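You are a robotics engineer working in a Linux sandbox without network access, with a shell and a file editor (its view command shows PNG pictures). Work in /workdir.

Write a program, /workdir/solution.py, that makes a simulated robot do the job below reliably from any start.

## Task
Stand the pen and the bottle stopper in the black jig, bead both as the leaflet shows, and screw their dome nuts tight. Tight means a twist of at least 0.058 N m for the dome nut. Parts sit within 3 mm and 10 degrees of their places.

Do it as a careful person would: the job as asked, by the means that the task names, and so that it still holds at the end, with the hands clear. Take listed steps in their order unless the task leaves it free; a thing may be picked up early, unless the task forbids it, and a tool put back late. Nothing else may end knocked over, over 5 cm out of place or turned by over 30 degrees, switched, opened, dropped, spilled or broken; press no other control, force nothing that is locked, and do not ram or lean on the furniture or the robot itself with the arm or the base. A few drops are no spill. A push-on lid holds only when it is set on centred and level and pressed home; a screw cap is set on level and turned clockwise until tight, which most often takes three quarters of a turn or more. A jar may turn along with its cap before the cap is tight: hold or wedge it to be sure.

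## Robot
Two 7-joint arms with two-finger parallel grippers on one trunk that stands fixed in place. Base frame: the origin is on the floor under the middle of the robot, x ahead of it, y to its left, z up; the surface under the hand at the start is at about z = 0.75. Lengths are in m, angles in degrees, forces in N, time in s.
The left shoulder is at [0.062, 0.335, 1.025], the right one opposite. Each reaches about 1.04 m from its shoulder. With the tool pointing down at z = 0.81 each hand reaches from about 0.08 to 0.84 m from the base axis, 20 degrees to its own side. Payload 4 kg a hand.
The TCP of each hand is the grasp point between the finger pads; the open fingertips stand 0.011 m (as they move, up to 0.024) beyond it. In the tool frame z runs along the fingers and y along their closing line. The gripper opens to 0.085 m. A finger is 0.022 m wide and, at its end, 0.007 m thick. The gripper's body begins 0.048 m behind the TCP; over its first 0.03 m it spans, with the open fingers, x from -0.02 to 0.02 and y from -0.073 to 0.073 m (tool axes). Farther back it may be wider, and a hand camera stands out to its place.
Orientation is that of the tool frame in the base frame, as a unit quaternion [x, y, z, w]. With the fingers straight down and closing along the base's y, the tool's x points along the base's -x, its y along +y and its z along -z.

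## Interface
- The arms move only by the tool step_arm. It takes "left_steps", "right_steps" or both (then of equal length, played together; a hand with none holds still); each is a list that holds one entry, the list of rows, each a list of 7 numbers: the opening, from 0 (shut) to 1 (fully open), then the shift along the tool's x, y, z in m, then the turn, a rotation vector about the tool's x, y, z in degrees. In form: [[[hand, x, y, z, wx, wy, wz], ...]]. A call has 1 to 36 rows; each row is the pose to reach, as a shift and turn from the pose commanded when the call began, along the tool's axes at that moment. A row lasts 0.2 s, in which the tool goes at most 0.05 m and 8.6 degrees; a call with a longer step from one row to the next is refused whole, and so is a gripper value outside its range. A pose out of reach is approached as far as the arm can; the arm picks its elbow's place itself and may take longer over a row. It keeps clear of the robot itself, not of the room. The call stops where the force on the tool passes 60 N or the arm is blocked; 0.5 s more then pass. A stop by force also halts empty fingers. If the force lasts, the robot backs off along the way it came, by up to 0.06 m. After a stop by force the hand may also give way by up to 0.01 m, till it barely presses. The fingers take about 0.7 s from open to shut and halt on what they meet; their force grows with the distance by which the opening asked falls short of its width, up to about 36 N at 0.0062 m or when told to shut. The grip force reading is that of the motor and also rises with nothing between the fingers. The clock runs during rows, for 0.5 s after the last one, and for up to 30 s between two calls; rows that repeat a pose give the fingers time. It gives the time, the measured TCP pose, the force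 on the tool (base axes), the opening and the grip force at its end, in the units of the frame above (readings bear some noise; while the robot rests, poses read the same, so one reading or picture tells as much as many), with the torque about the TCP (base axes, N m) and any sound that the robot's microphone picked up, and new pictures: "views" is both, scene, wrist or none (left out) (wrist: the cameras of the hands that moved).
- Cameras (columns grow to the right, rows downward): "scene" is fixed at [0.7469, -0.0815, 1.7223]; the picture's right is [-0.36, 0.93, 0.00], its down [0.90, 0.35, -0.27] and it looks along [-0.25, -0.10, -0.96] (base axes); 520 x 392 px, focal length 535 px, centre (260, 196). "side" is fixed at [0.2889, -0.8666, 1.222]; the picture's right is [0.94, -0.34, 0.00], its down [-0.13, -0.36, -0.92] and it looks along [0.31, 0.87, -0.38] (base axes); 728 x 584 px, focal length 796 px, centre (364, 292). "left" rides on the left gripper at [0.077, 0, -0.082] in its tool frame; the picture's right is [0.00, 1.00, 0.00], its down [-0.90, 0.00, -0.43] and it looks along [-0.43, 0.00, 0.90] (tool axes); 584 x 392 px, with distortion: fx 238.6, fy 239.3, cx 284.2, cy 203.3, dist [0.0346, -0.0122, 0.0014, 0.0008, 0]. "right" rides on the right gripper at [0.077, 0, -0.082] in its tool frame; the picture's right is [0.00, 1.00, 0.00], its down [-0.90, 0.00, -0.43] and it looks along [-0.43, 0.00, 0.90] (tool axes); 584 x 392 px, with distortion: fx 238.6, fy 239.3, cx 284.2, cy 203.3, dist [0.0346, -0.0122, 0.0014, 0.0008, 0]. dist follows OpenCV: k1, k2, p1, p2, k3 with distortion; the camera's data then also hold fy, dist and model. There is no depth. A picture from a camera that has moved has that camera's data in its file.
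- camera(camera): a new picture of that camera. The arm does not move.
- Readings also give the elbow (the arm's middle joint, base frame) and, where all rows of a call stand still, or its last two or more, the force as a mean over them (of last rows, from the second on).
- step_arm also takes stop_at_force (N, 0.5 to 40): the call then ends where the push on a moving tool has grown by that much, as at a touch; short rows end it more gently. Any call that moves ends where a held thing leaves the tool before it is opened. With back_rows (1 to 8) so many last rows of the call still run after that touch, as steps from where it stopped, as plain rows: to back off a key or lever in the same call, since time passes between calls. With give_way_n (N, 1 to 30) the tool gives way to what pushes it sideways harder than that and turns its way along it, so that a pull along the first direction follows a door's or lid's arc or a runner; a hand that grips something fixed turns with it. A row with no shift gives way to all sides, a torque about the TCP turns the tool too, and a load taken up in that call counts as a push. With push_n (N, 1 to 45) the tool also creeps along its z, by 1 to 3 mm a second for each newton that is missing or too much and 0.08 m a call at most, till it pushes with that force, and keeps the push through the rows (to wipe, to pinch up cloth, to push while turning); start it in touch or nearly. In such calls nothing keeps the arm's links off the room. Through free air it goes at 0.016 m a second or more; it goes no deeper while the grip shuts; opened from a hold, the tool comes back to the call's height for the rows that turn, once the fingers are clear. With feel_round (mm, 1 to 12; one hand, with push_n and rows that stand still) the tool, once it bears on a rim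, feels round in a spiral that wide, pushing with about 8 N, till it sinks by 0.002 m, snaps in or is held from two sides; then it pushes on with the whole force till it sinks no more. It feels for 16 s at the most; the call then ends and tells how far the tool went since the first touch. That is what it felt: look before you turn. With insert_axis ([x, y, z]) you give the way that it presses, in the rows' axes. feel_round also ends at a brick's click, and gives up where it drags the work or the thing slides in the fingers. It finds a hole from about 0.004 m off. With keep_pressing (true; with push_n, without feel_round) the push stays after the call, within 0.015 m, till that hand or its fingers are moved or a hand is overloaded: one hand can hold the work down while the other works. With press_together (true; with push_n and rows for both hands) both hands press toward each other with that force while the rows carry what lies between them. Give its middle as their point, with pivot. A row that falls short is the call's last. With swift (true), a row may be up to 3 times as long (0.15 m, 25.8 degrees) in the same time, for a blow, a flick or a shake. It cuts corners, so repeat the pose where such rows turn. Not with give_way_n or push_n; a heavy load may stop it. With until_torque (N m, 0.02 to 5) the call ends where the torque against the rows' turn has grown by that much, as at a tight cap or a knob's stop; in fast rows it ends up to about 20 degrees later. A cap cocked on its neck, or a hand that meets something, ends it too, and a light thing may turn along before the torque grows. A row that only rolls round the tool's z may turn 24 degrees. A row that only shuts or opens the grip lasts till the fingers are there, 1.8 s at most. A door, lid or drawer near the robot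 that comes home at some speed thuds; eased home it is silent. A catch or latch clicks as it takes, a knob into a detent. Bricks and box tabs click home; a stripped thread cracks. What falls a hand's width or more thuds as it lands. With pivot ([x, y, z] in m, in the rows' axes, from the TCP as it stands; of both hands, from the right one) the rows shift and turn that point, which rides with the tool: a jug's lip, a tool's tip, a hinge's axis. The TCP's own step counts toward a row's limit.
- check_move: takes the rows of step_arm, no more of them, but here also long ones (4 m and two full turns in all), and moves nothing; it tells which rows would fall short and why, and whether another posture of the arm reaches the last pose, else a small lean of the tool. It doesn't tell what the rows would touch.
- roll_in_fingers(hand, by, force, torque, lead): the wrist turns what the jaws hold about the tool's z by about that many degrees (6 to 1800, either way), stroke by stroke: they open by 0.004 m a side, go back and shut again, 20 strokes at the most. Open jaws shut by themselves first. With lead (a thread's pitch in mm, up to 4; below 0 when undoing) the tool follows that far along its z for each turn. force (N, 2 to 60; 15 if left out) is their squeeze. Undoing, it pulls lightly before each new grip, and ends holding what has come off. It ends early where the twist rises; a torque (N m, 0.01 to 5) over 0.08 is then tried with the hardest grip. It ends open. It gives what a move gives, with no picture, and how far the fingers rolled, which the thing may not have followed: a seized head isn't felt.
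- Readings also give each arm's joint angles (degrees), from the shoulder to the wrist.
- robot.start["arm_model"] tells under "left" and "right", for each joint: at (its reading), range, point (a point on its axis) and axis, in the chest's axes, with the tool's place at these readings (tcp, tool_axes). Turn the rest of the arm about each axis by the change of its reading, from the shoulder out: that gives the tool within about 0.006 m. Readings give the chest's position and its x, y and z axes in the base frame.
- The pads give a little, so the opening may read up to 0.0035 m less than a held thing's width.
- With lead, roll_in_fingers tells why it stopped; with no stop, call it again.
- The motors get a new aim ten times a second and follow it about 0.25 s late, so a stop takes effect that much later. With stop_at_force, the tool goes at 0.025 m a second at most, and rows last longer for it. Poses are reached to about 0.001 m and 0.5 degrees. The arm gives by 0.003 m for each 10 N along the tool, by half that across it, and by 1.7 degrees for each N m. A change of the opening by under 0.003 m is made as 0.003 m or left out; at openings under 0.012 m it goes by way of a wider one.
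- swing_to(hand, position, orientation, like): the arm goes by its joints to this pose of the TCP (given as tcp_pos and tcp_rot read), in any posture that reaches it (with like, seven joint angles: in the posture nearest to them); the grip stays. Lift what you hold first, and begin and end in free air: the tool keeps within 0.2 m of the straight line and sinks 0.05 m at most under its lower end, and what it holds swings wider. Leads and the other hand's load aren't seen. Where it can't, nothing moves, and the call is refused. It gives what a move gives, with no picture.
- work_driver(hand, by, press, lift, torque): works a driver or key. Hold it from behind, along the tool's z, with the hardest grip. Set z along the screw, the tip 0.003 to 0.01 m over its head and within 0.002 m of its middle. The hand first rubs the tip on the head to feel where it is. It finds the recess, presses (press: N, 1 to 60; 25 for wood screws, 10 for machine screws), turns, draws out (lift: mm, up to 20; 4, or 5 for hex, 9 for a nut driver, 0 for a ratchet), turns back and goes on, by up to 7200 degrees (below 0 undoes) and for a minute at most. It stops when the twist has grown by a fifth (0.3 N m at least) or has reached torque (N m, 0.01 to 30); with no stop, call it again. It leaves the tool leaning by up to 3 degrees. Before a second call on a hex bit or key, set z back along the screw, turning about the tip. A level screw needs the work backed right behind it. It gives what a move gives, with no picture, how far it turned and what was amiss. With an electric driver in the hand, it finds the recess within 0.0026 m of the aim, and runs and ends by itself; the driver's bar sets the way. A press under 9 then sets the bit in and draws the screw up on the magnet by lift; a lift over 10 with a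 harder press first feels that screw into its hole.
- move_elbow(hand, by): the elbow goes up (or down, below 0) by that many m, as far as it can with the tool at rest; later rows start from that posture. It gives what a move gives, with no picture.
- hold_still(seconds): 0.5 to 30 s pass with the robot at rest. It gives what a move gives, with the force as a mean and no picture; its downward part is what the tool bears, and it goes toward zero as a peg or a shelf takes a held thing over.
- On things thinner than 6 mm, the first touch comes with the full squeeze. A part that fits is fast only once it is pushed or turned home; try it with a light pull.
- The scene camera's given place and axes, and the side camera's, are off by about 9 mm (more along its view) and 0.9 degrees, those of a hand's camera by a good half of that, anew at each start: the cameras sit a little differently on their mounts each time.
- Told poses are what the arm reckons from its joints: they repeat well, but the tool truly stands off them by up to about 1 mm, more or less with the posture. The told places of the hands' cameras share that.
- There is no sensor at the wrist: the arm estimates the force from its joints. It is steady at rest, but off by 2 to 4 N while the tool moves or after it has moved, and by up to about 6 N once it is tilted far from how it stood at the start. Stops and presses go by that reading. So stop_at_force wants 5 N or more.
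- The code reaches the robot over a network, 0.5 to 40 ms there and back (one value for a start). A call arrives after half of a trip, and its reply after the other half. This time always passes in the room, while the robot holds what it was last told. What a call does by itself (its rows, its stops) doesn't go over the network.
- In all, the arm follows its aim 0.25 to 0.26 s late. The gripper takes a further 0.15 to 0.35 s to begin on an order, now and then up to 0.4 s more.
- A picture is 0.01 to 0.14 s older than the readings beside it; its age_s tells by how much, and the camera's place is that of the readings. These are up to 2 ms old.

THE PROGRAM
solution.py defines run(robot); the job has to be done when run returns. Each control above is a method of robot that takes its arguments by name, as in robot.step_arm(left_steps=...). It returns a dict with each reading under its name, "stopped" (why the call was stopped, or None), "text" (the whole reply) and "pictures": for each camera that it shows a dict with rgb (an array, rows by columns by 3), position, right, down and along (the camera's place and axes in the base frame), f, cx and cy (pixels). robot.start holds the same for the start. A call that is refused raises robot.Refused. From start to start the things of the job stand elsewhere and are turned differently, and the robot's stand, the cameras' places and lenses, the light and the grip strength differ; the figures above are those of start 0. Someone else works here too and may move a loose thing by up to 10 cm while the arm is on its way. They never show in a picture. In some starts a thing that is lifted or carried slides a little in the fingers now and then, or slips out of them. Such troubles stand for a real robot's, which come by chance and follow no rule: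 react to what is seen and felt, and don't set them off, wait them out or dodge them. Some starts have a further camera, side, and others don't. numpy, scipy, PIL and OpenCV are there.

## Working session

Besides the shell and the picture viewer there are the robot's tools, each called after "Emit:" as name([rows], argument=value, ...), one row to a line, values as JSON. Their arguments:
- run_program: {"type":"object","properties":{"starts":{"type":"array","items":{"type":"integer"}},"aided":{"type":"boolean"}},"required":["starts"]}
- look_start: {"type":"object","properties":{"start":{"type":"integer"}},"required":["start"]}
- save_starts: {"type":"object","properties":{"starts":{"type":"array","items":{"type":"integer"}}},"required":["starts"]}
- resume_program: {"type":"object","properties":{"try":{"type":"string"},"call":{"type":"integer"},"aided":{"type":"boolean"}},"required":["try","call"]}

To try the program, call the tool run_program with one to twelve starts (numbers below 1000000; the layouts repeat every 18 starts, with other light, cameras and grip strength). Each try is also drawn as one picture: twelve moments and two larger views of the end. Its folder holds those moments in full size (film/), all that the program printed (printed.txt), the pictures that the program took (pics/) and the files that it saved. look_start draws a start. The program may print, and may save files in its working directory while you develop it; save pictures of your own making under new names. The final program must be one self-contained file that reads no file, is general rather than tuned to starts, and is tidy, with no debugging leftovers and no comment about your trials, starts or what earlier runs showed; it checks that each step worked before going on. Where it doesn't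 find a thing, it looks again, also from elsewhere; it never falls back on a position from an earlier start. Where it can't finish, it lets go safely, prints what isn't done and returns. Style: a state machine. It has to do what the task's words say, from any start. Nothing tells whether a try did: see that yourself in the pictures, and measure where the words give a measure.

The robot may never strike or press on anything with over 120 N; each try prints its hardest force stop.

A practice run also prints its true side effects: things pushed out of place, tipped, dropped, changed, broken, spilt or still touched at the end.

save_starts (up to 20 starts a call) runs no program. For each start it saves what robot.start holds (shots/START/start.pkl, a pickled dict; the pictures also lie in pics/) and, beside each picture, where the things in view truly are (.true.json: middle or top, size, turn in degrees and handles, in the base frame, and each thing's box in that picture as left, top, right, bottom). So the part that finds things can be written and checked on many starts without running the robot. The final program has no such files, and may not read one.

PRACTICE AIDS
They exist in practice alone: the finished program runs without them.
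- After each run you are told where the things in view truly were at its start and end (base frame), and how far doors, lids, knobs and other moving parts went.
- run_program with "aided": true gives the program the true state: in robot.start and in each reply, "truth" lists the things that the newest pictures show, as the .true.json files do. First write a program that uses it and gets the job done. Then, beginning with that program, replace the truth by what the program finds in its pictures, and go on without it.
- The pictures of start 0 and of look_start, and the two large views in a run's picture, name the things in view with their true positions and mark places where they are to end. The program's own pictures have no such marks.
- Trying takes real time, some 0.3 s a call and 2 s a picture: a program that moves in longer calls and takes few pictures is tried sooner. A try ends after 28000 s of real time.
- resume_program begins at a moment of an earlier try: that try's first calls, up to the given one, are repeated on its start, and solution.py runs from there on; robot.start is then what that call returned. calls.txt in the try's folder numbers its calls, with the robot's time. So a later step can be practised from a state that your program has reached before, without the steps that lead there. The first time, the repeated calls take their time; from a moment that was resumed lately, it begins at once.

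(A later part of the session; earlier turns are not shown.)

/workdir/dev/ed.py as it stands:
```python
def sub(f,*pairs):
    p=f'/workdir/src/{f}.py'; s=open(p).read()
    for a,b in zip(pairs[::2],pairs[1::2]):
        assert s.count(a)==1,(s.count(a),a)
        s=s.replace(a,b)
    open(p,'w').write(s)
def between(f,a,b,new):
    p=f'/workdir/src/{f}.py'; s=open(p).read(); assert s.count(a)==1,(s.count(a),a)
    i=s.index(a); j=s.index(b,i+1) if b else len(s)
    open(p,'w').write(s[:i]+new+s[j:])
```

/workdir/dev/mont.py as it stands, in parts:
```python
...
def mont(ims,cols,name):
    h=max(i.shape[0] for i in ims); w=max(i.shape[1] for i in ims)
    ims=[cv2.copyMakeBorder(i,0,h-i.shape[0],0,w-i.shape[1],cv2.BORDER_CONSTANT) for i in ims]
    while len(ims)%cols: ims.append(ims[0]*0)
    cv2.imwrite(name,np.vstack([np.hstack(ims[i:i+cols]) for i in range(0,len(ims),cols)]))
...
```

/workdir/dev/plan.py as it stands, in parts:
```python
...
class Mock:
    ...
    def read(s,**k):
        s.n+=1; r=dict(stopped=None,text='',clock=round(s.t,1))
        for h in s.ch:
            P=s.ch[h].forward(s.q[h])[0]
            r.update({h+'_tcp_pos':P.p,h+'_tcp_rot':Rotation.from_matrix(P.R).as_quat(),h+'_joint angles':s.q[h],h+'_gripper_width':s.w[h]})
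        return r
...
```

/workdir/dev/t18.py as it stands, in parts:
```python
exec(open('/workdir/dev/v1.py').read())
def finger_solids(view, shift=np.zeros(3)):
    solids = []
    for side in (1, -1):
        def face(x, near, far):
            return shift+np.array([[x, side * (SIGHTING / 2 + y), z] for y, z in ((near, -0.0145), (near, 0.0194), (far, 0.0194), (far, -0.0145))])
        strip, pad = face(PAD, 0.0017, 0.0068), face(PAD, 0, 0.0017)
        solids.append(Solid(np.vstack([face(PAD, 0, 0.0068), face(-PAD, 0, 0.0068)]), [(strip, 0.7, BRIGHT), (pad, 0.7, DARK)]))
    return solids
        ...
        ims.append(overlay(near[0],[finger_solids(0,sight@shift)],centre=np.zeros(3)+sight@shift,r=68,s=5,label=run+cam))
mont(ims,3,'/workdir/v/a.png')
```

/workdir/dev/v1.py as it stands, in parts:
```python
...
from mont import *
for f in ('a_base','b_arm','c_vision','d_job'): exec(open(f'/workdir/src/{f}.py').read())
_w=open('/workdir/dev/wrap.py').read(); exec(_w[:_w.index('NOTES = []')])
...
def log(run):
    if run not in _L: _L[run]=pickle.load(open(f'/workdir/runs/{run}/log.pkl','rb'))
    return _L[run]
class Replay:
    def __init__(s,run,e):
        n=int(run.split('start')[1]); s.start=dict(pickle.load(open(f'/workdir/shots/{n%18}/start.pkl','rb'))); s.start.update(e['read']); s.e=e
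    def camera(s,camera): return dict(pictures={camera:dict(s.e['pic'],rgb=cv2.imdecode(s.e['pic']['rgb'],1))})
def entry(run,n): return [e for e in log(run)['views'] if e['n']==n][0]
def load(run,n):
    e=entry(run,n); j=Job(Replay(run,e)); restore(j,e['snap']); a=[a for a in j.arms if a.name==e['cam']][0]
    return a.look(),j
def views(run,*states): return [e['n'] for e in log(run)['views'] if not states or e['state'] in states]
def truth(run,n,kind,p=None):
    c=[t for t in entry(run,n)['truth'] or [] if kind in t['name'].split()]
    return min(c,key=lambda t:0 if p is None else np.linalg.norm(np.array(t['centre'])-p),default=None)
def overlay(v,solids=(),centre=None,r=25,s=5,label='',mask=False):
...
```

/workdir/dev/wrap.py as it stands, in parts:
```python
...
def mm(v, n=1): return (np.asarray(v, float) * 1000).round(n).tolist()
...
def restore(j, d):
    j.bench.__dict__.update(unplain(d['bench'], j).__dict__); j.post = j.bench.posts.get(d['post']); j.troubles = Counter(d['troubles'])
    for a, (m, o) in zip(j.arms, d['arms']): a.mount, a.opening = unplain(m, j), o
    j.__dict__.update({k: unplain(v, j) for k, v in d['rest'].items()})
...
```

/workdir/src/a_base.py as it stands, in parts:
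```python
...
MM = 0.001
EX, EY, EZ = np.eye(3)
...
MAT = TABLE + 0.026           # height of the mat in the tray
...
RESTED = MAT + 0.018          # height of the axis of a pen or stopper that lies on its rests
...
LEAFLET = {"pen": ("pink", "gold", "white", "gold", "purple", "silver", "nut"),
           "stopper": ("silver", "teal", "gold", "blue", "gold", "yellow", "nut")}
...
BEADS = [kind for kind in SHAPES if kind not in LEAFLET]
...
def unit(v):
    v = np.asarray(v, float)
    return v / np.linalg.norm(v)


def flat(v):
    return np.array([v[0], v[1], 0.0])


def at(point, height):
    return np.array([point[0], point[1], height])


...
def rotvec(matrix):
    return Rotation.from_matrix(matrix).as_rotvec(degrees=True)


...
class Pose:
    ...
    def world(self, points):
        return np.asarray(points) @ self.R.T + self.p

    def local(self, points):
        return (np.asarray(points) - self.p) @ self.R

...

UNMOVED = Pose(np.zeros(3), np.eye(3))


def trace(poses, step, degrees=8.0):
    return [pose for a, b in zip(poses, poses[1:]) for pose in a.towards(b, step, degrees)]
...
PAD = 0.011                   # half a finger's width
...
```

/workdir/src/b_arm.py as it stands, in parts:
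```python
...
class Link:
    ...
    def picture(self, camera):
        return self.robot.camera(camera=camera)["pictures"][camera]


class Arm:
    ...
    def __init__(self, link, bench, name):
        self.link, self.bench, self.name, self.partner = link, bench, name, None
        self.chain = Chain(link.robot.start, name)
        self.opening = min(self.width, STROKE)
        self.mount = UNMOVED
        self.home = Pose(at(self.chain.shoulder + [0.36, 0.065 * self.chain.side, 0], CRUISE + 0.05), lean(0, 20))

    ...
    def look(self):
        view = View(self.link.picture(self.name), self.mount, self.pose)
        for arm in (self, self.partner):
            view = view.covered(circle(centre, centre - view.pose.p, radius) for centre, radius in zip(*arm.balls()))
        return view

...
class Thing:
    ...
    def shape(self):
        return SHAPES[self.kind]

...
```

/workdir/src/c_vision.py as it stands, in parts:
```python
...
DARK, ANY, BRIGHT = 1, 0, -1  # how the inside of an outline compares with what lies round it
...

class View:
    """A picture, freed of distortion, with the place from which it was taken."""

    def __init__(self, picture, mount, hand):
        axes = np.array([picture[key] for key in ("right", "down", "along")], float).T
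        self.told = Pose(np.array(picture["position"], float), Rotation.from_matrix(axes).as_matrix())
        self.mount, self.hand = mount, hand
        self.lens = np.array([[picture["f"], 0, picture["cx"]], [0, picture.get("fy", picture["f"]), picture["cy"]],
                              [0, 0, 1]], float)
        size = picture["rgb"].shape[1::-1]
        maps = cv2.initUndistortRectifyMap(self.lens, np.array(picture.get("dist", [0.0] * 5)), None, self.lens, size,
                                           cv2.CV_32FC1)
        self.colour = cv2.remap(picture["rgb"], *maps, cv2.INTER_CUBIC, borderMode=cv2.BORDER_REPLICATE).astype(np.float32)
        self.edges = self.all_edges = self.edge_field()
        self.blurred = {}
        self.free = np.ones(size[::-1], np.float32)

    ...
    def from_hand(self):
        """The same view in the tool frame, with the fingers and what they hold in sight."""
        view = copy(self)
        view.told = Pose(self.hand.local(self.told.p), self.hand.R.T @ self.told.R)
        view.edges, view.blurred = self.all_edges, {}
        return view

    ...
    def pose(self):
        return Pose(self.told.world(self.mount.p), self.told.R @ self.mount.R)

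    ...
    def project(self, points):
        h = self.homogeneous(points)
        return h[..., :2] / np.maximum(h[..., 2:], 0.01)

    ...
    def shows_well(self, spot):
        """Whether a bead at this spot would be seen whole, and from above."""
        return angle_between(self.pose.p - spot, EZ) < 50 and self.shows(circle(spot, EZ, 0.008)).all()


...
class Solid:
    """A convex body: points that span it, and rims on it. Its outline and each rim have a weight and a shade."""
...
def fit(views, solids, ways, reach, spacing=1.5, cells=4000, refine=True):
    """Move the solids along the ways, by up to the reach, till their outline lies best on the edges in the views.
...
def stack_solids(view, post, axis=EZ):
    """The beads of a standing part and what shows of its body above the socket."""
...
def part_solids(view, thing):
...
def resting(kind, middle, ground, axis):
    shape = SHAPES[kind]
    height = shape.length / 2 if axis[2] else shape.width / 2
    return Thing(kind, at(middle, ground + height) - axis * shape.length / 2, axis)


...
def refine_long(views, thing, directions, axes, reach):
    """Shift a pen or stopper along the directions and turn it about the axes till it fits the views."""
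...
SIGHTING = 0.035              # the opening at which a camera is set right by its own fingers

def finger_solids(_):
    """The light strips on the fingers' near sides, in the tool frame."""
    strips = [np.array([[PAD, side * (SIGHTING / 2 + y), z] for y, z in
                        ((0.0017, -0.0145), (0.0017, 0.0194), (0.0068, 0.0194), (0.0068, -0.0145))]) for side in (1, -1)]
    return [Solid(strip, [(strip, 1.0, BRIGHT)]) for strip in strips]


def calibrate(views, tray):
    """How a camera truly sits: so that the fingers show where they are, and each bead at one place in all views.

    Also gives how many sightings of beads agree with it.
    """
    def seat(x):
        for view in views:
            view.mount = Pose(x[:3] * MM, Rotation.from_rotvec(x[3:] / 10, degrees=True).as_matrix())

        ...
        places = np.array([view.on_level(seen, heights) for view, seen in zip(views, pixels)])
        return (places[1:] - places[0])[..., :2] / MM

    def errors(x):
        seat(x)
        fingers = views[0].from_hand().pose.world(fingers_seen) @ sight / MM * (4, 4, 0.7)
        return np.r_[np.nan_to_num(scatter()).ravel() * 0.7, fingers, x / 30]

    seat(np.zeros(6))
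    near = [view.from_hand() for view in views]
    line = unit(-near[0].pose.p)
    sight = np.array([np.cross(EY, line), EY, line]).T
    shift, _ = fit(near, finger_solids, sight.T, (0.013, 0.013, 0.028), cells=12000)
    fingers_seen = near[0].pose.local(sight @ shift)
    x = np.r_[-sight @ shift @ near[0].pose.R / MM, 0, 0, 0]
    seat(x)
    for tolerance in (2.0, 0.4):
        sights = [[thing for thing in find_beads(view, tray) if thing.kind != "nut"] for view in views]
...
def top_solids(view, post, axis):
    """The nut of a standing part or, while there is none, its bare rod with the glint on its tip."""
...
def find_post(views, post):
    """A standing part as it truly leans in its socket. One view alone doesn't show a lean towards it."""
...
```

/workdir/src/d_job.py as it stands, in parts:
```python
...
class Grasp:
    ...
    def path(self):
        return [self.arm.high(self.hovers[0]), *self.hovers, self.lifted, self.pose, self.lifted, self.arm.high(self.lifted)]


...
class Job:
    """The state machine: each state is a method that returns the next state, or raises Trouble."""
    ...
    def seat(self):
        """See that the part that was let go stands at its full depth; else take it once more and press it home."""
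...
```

```bash
cd /workdir; cat > dev/t20.py <<'E'
exec(open('/workdir/dev/v1.py').read())
import os
for run in ('019_start17','019_start2','018_start4'):
  f=f'/workdir/v/obs_{run}.pkl'
  if not os.path.exists(f):
    obs=[]
    for n in views(run,'orient','survey','locate'):
        v,j=load(run,n); e=entry(run,n); v.mount=UNMOVED
        for t in e['truth']:
            k=[k for k in BEADS if k in t['name'].split() and k!='nut']
            c=np.array(t['centre'])
            if not k or c[2]>MAT+0.009 or abs(t['tilt'])>3 or not v.shows_well(c): continue
            th=resting(k[0],c,MAT,EZ)
            sh,sc=fit([v],lambda view:part_solids(view,th),[EX,EY],0.009)
            if sc>2: obs.append((e['cam'],n,(v.told.p,v.told.R),(v.hand.p,v.hand.R),v.lens,v.project(c+[*sh,0]),c))
    pickle.dump(obs,open(f,'wb'))
  obs=pickle.load(open(f,'rb'))
  for cam in('left','right'):
    O=[o for o in obs if o[0]==cam]
    for w in (-1,-0.5,0,0.5,1,1.5,2):
      def res(x):
        r=[]
        for _,n,T,H,K,px,c in O:
            T=Pose(*T);H=Pose(*H)
            p=w*T.p+(1-w)*H.world([.077,0,-.082])
            P=Pose(p+T.R@x[:3]*MM,T.R@Rotation.from_rotvec(x[3:6],degrees=True).as_matrix())
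            ray=P.R@np.linalg.inv(K)@[*px,1]
            r.append((P.p+ray*(c[2]-P.p[2])/ray[2]-c)[:2]/MM)
        return np.ravel(r)
      s=least_squares(res,np.zeros(6),loss='soft_l1')
      print(run,cam,len(O),len({o[1] for o in O}),w,s.x.round(2),'rms',np.sqrt(np.mean(res(s.x)**2)).round(3))
E
python dev/t20.py
```

```text
019_start17 left 78 13 -1 [ 0.32  2.53 -5.11 -0.45  0.    0.01] rms 0.442
019_start17 left 78 13 -0.5 [ 0.29  2.02 -5.25 -0.46  0.    0.01] rms 0.383
019_start17 left 78 13 0 [ 0.28  1.49 -5.4  -0.46 -0.    0.01] rms 0.359
019_start17 left 78 13 0.5 [ 0.28  0.95 -5.57 -0.47 -0.01  0.01] rms 0.376
019_start17 left 78 13 1 [ 0.28  0.39 -5.77 -0.48 -0.01  0.  ] rms 0.428
019_start17 left 78 13 1.5 [ 0.25 -0.17 -5.99 -0.5  -0.01  0.  ] rms 0.505
019_start17 left 78 13 2 [ 0.21 -0.74 -6.21 -0.51 -0.01 -0.  ] rms 0.598
019_start17 right 94 17 -1 [ 2.4   0.85  0.45 -0.3  -0.44  0.02] rms 0.535
019_start17 right 94 17 -0.5 [ 2.75  0.74  0.62 -0.3  -0.49  0.01] rms 0.508
019_start17 right 94 17 0 [ 3.12  0.66  0.82 -0.28 -0.53 -0.01] rms 0.516
019_start17 right 94 17 0.5 [ 3.49  0.6   1.06 -0.27 -0.58 -0.02] rms 0.558
019_start17 right 94 17 1 [ 3.88  0.56  1.33 -0.24 -0.64 -0.04] rms 0.627
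019_start17 right 94 17 1.5 [ 4.29  0.51  1.6  -0.22 -0.69 -0.05] rms 0.716
019_start17 right 94 17 2 [ 4.7   0.45  1.87 -0.2  -0.75 -0.07] rms 0.818
019_start2 left 84 8 -1 [ 2.34  4.6  -8.2   0.35  0.02  0.42] rms 0.481
019_start2 left 84 8 -0.5 [ 1.89  4.71 -8.31  0.36  0.    0.41] rms 0.407
019_start2 left 84 8 0 [ 1.49  4.84 -8.42  0.38 -0.02  0.41] rms 0.395
019_start2 left 84 8 0.5 [ 1.06  4.9  -8.56  0.38 -0.05  0.4 ] rms 0.448
019_start2 left 84 8 1 [ 0.56  4.82 -8.71  0.36 -0.06  0.39] rms 0.549
019_start2 left 84 8 1.5 [-0.    4.63 -8.87  0.33 -0.07  0.39] rms 0.68
019_start2 left 84 8 2 [-0.59  4.36 -9.03  0.29 -0.07  0.39] rms 0.829
019_start2 right 89 11 -1 [-0.01 -0.23 -5.91  0.27  0.18 -0.24] rms 0.477
019_start2 right 89 11 -0.5 [-0.06 -0.65 -5.9   0.21  0.15 -0.25] rms 0.435
019_start2 right 89 11 0 [-0.09 -1.08 -5.89  0.15  0.13 -0.26] rms 0.435
019_start2 right 89 11 0.5 [-0.11 -1.52 -5.87  0.09  0.1  -0.27] rms 0.476
019_start2 right 89 11 1 [-0.14 -1.97 -5.84  0.03  0.08 -0.28] rms 0.549
019_start2 right 89 11 1.5 [-0.18 -2.41 -5.8  -0.04  0.05 -0.29] rms 0.644
019_start2 right 89 11 2 [-0.22 -2.84 -5.76 -0.09  0.02 -0.3 ] rms 0.752
018_start4 left 54 6 -1 [ 0.29 -3.96 -2.97  0.27  0.09  0.05] rms 0.445
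018_start4 left 54 6 -0.5 [ 0.56 -3.51 -3.32  0.25  0.04  0.04] rms 0.356
018_start4 left 54 6 0 [ 0.77 -3.05 -3.64  0.23  0.01  0.04] rms 0.311
018_start4 left 54 6 0.5 [ 0.95 -2.61 -3.97  0.21 -0.02  0.04] rms 0.327
018_start4 left 54 6 1 [ 1.15 -2.17 -4.32  0.19 -0.05  0.04] rms 0.397
018_start4 left 54 6 1.5 [ 1.38 -1.74 -4.69  0.17 -0.09  0.03] rms 0.498
018_start4 left 54 6 2 [ 1.66 -1.32 -5.07  0.15 -0.14  0.03] rms 0.616
018_start4 right 65 11 -1 [-1.27  3.12 -8.14  0.65 -0.16 -0.27] rms 0.546
018_start4 right 65 11 -0.5 [-1.6   3.3  -8.34  0.64 -0.11 -0.27] rms 0.46
018_start4 right 65 11 0 [-1.93  3.49 -8.52  0.64 -0.07 -0.26] rms 0.387
018_start4 right 65 11 0.5 [-2.24  3.7  -8.69  0.64 -0.04 -0.26] rms 0.334
018_start4 right 65 11 1 [-2.55  3.91 -8.85  0.65  0.   -0.25] rms 0.312
018_start4 right 65 11 1.5 [-2.86  4.12 -9.01  0.65  0.04 -0.25] rms 0.329
018_start4 right 65 11 2 [-3.18  4.32 -9.17  0.65  0.07 -0.24] rms 0.378
```

```bash
cd /workdir; cat > /tmp/e.py <<'E'
exec(open('/workdir/dev/ed.py').read())
between('c_vision','class View:','        self.lens =','''def camera_frame(picture, origin):
    axes = np.array([picture[key] for key in ("right", "down", "along")], float).T
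    return Pose(origin, Rotation.from_matrix(axes).as_matrix())


class View:
    """A picture of a hand's camera, freed of distortion.

    The camera's mount is given in a frame at the TCP that has the camera's told axes.
    """

    def __init__(self, picture, mount, hand):
        self.told, self.mount, self.hand = camera_frame(picture, hand.p), mount, hand
''')
sub('c_vision','view.told = Pose(self.hand.local(self.told.p), self.hand.R.T @ self.told.R)','view.told = Pose(np.zeros(3), self.hand.R.T @ self.told.R)')
between('c_vision','def finger_solids','def calibrate','''def finger_solids(_):
    """The fingers in the tool frame; their near sides show a light strip beside the black pad."""
    def face(x, inner, outer):
        return np.array([[x, SIGHTING / 2 + y, z] for y, z in
                         ((inner, -0.0145), (inner, 0.0194), (outer, 0.0194), (outer, -0.0145))])

    body, strip, pad = np.vstack([face(PAD, 0, 0.0068), face(-PAD, 0, 0.0068)]), face(PAD, 0.0017, 0.0068), face(PAD, 0, 0.0017)
    return [Solid(body * side, [(strip * side, 0.7, BRIGHT), (pad * side, 0.7, DARK)]) for side in ((1, 1, 1), (1, -1, 1))]


''')
sub('c_vision','view.mount = Pose(x[:3] * MM,','view.mount = Pose(place + x[:3] * MM,',
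'''    seat(np.zeros(6))
    near''','''    place = views[0].mount.p
    seat(np.zeros(6))
    near''')
sub('b_arm','''        self.mount = UNMOVED
''','''        picture = link.robot.start["pictures"][name]
        self.mount = Pose(camera_frame(picture, self.pose.p).local(picture["position"]), np.eye(3))
''')
sub('a_base','''UNMOVED = Pose(np.zeros(3), np.eye(3))


''','')
E
python /tmp/e.py; python - <<'E'
import re
p='/workdir/dev/v1.py'; s=open(p).read()
s=s.replace("s.start.update(e['read']); s.e=e","s.read=e['read']; s.e=e")
s=s.replace("""e=entry(run,n); j=Job(Replay(run,e)); restore(j,e['snap']); a=[a for a in j.arms if a.name==e['cam']][0]
    return a.look(),j""","""e=entry(run,n); j=Job(Replay(run,e)); j.link.readings=e['read']; m0=[a.mount for a in j.arms]; restore(j,e['snap'])
    for a,m in zip(j.arms,m0):
        a.m0=m
        if run<'020': a.mount=MOUNTS.get((run,a.name),m)
    a=[a for a in j.arms if a.name==e['cam']][0]
    return a.look(),j
import os
MOUNTS={k:Pose(*v) for k,v in pickle.load(open('/workdir/v/mounts.pkl','rb')).items()} if os.path.exists('/workdir/v/mounts.pkl') else {}""")
open(p,'w').write(s)
E
cat > dev/t21.py <<'E'
exec(open('/workdir/dev/v1.py').read())
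M={}
for run in ('019_start17','019_start2','018_start4','018_start17'):
    ns=views(run,'orient'); f=f'/workdir/v/obs_{run}.pkl'; obs=pickle.load(open(f,'rb')) if os.path.exists(f) else []
    tray=load(run,views(run,'survey')[0])[1].bench.tray
    for cam in ('left','right'):
        L=[load(run,n) for n in ns if entry(run,n)['cam']==cam][-3:]; vs=[l[0] for l in L]; m0=L[0][1].arms[cam=='right'].m0
        for v in vs: v.mount=m0
        t=time.time(); m,k=calibrate(vs,tray); M[run,cam]=(m.p,m.R); r=[]
        for c_,n,T,H,K,px,c in obs:
            if c_!=cam: continue
            P=Pose(H[0]+T[1]@m.p,T[1]@m.R); ray=P.R@np.linalg.inv(K)@[*px,1]; r.append((P.p+ray*(c[2]-P.p[2])/ray[2]-c)[:2]/MM)
        print(run,cam,mm(m.p-m0.p),rotvec(m.R).round(2),k,len(r) and (np.mean(r,0).round(2),np.std(r,0).round(2),np.abs(r).max().round(1)),round(time.time()-t))
pickle.dump(M,open('/workdir/v/mounts.pkl','wb'))
E
python dev/t21.py
```

```text
019_start17 left [-0.4, 3.5, -4.0] [-0.27  0.08 -0.25] 13 (array([-0.18,  0.42]), array([0.86, 0.43]), np.float64(1.7)) 5
019_start17 right [1.6, 1.1, 1.8] [-0.49 -0.39 -0.15] 11 (array([-1.4 , -0.85]), array([0.69, 1.04]), np.float64(3.2)) 5
019_start2 left [2.5, 3.8, -8.3] [0.18 0.08 0.53] 14 (array([-0.27, -0.58]), array([0.39, 0.45]), np.float64(2.3)) 4
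019_start2 right [-0.2, -0.3, -5.8] [ 0.23  0.43 -0.23] 10 (array([-0.32, -1.18]), array([0.41, 0.5 ]), np.float64(3.4)) 4
018_start4 left [0.9, -4.2, -4.9] [0.09 0.16 0.16] 12 (array([-0.3 , -1.07]), array([0.36, 0.56]), np.float64(2.2)) 4
018_start4 right [-3.0, 3.6, -7.8] [ 0.63  0.14 -0.38] 11 (array([-0.77, -0.63]), array([0.58, 0.67]), np.float64(2.3)) 5
018_start17 left [-0.1, 3.1, -4.1] [-0.46 -0.06 -0.07] 14 0 5
018_start17 right [1.7, 1.4, 1.3] [-0.33 -0.4  -0.03] 11 0 5
```

```bash
cd /workdir; cat > dev/t22.py <<'E'
exec(open('/workdir/dev/v1.py').read())
ims=[]
for run in ('019_start17','019_start2','018_start4'):
    ns=[n for n in views(run,'locate') if entry(run,n)['snap']['rest']['grasp'][1]['held'][1]['kind'] in LEAFLET]
    for a,b in zip(ns[::2],ns[1::2]):
        (v0,j),(v1,_)=load(run,a),load(run,b); f=j.grasp.thing; t=truth(run,a,f.kind)
        th=refine_long([v0,v1],f,[EX,EY,EZ],[EZ,unit(np.cross(f.axis,EZ))],0.006)
        print(run,a,b,f.kind,'former',mm(f.middle-t['centre']),'new',mm(th.middle-t['centre']),round(float(th.score),2),th.axis.round(3),mm(v1.pose.p-v0.pose.p,0))
        S=[]
        for dz in range(-14,9,2):
            g=replace(f,base=at(f.base,RESTED+dz*MM),axis=unit(flat(f.axis))); g=refine_long([v0,v1],g,[EX,EY],[EZ],0.008); S.append(round(float(g.score),2))
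            if dz==0: g0=g
        print('   ',S,mm(g0.middle-t['centre']))
        if len(ims)<6: ims+=[overlay(v,[part_solids(v,g0)],centre=g0.middle,r=130,s=2.5 if 0 else 3,label=f'{run} {a}') for v in (v0,v1)]
mont(ims,3,'/workdir/v/a.png')
E
python dev/t22.py
```

```text
019_start17 33 35 pen former [-1.0, 1.5, -0.0] new [0.5, -0.6, -5.2] 3.23 [ 0.012 -0.999 -0.047] [-26.0, 8.0, 1.0]
    [2.72, 2.87, 3.03, 3.11, 3.21, 3.2, 3.18, 3.09, 2.93, 2.68, 2.35, 2.05] [-0.4, -0.2, 0.0]
019_start17 37 39 pen former [0.9, 0.1, -7.3] new [0.5, -0.8, -8.9] 3.06 [ 0.016 -0.995 -0.103] [-25.0, 9.0, 0.0]
    [2.78, 2.87, 2.96, 3.03, 3.05, 3.05, 2.99, 2.88, 2.7, 2.46, 2.17, 1.91] [-0.7, -0.7, 0.0]
019_start17 64 66 stopper former [-1.4, -0.3, -0.0] new [0.3, -1.6, -0.6] 1.86 [ 0.008 -0.999 -0.04 ] [-50.0, 2.0, 1.0]
    [1.31, 1.36, 1.38, 1.39, 1.53, 1.65, 1.75, 1.83, 1.82, 1.71, 1.58, 1.5] [0.1, -1.8, 0.0]
019_start2 32 34 pen former [-1.7, -1.4, -0.0] new [1.7, -0.2, -4.4] 2.7 [ 0.031 -0.994 -0.107] [-50.0, 2.0, 1.0]
    [1.89, 1.88, 1.86, 1.99, 2.16, 2.33, 2.54, 2.68, 2.71, 2.58, 2.29, 1.93] [0.4, 0.1, 0.0]
019_start2 36 38 pen former [-1.2, -1.6, -8.2] new [1.4, -0.0, -3.9] 2.53 [ 0.028 -0.996 -0.09 ] [-51.0, 1.0, -0.0]
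    [1.73, 1.73, 1.74, 1.87, 2.04, 2.22, 2.33, 2.43, 2.46, 2.41, 2.18, 1.75] [0.3, -0.1, 0.0]
018_start4 33 35 pen former [1.9, -1.2, -0.0] new [0.4, 0.1, -0.7] 1.61 [ 0.01  -1.    -0.014] [-50.0, 0.0, 0.0]
    [1.24, 1.3, 1.37, 1.43, 1.48, 1.54, 1.6, 1.61, 1.59, 1.51, 1.38, 1.23] [0.3, 0.2, 0.0]
018_start4 57 59 stopper former [0.4, -2.4, -0.0] new [0.1, -1.2, -0.2] 1.63 [ 0.001 -1.    -0.006] [-51.0, -1.0, 0.0]
    [1.24, 1.29, 1.34, 1.38, 1.46, 1.55, 1.61, 1.62, 1.61, 1.54, 1.44, 1.3] [0.1, -1.2, 0.0]
```

View /workdir/v/a.png

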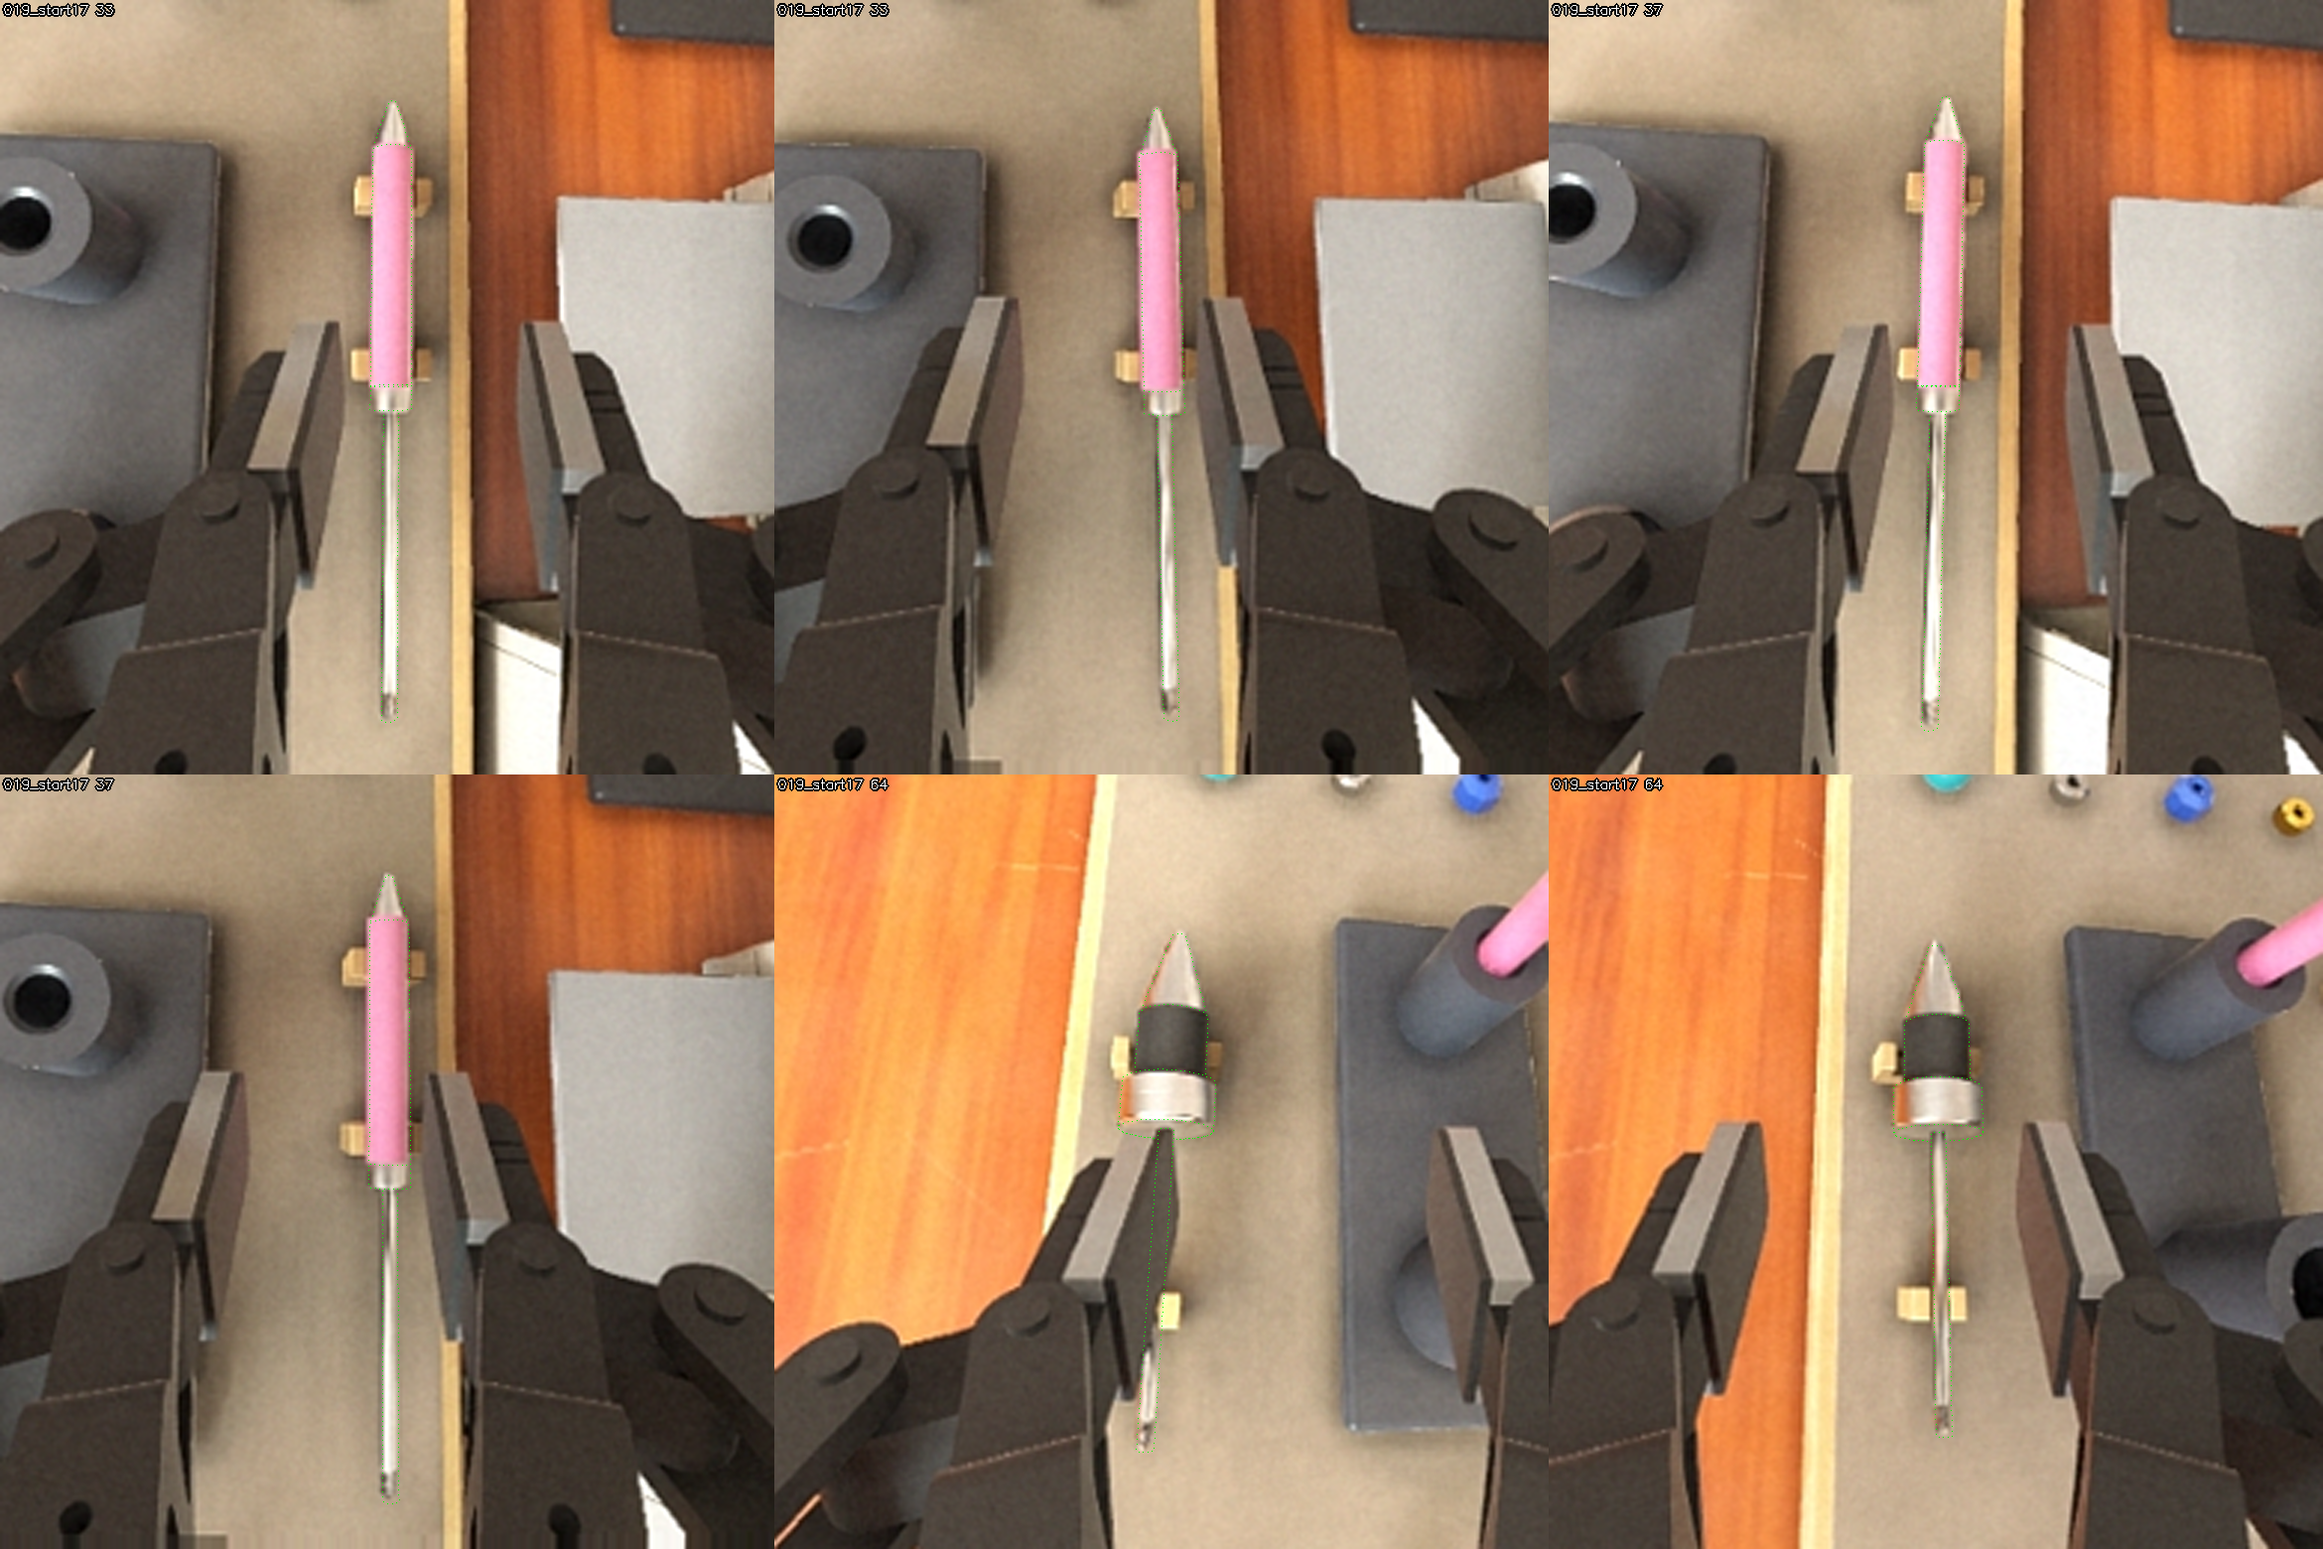

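```bash
cd /workdir; cat > dev/t23.py <<'E'
exec(open('/workdir/dev/v1.py').read())
run='019_start17'
for n,st,c,ar,r in log(run)['calls']:
    if 76<=n<=86 and c!='camera':
        h='left' if 'left_steps' in ar or ar.get('hand')=='left' else 'right'
        print(n,st,c,h[0],np.round(ar.get(h+'_steps',[[[0]]])[0][-1],4),{k:v for k,v in ar.items() if k in('stop_at_force','push_n')},r['clock'],r[h+'_tcp_pos'],r[h+'_tcp_rot'],r[h+'_ft_force'],r[h+'_gripper_width'],(r['stopped'] or '')[:60],[l for l in r['text'].split('\n') if not l.startswith(('left','right','chest','clock'))])
ims=[]
ns=views(run,'tighten'); print(ns)
for a,b in ((ns[1],ns[2]),):
    (v0,j),(v1,_)=load(run,a),load(run,b); p=find_post([v0,v1],j.post); print(p.score,mm(p.base+p.axis*p.shape.length-j.post.place),[ (t['name'],t['centre']) for t in entry(run,a)['truth'] if 'nut' in t['name']],j.post.place)
    for v in (v0,v1):
        c=at(j.post.place,j.post.tip-0.01)
        ims+=[overlay(v,[],centre=c,r=45,s=7),overlay(v,[top_solids(v,j.post,p.axis)+stack_solids(v,j.post,p.axis)],centre=c,r=45,s=7,mask=True),overlay(v,[],centre=c,r=157,s=2,mask=True)]
mont(ims,3,'/workdir/v/a.png')
E
python dev/t23.py
```

```text
76 stand step_arm r [ 0.      0.0797 -0.0002  0.0635 -0.0236  0.0063 -0.2497] {} 162.7 [0.6838, 0.0302, 0.9249] [-0.311, 0.845, 0.148, 0.408] [0.6, 0.2, 3.8] 0.0236  []
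78 stand step_arm r [ 0.      0.0068 -0.0001  0.0053 -0.1333  0.9349  0.1619] {} 163.8 [0.6831, 0.0299, 0.917] [-0.312, 0.85, 0.147, 0.399] [0.6, 1.5, 3.5] 0.0236  []
79 stand step_arm r [ 0.      0.0002 -0.0004  0.001   0.0525 -0.2231 -0.0252] {} 164.7 [0.6842, 0.0295, 0.9157] [-0.312, 0.85, 0.148, 0.399] [0.7, 1.4, 3.5] 0.0236  []
80 stand step_arm r [ 0.      0.0415 -0.0001  0.0344  0.      0.      0.    ] {'stop_at_force': 12} 170.8 [0.6844, 0.0298, 0.8663] [-0.313, 0.847, 0.147, 0.403] [0.5, -0.6, 9.4] 0.0236  []
81 stand step_arm r [0. 0. 0. 0. 0. 0. 0.] {'push_n': 10} 187.6 [0.6828, 0.0301, 0.8643] [-0.297, 0.85, 0.139, 0.412] [5.1, -1.6, 10.8] 0.0236  ['the right tool went since the first touch: [-0.0013, 0.0003, -0.0021]']
82 stand step_arm r [0. 0. 0. 0. 0. 0. 0.] {'push_n': 10} 204.3 [0.6828, 0.0304, 0.8643] [-0.303, 0.85, 0.143, 0.407] [2.0, -6.7, 12.2] 0.0236  ['the right tool went since the first touch: [-0.0001, 0.0003, 0.0]']
83 stand step_arm r [0.4941 0.     0.     0.     0.     0.     0.    ] {} 206.2 [0.6828, 0.0304, 0.8643] [-0.302, 0.85, 0.142, 0.407] [2.3, 0.1, 4.5] 0.0424  []
84 seat step_arm r [ 0.4941  0.     -0.     -0.06    0.      0.      0.    ] {} 207.4 [0.6437, 0.0067, 0.896] [-0.309, 0.849, 0.148, 0.403] [2.7, 0.6, 3.1] 0.0424  []
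85 survey step_arm r [ 0.4941 -0.0791  0.0002 -0.0644  0.      0.      0.    ] {} 208.9 [0.6438, 0.0071, 0.9986] [-0.309, 0.849, 0.147, 0.403] [2.5, 0.7, 3.7] 0.0424  []
86 survey step_arm r [ 0.4941  0.0236  0.0168 -0.108   0.      0.      0.    ] {} 210.3 [0.5582, -0.0447, 1.048] [-0.309, 0.849, 0.147, 0.403] [1.0, 1.4, 3.4] 0.0424  []
[331, 336, 338, 351, 356, 358, 372, 377, 379]
0.6057859873333139 [2.7, 1.4, 946.0] [('dome nut', [0.697, 0.125, 0.951]), ('dome nut', [0.766, -0.055, 0.784])] [0.69349989 0.12414618 0.        ]
```

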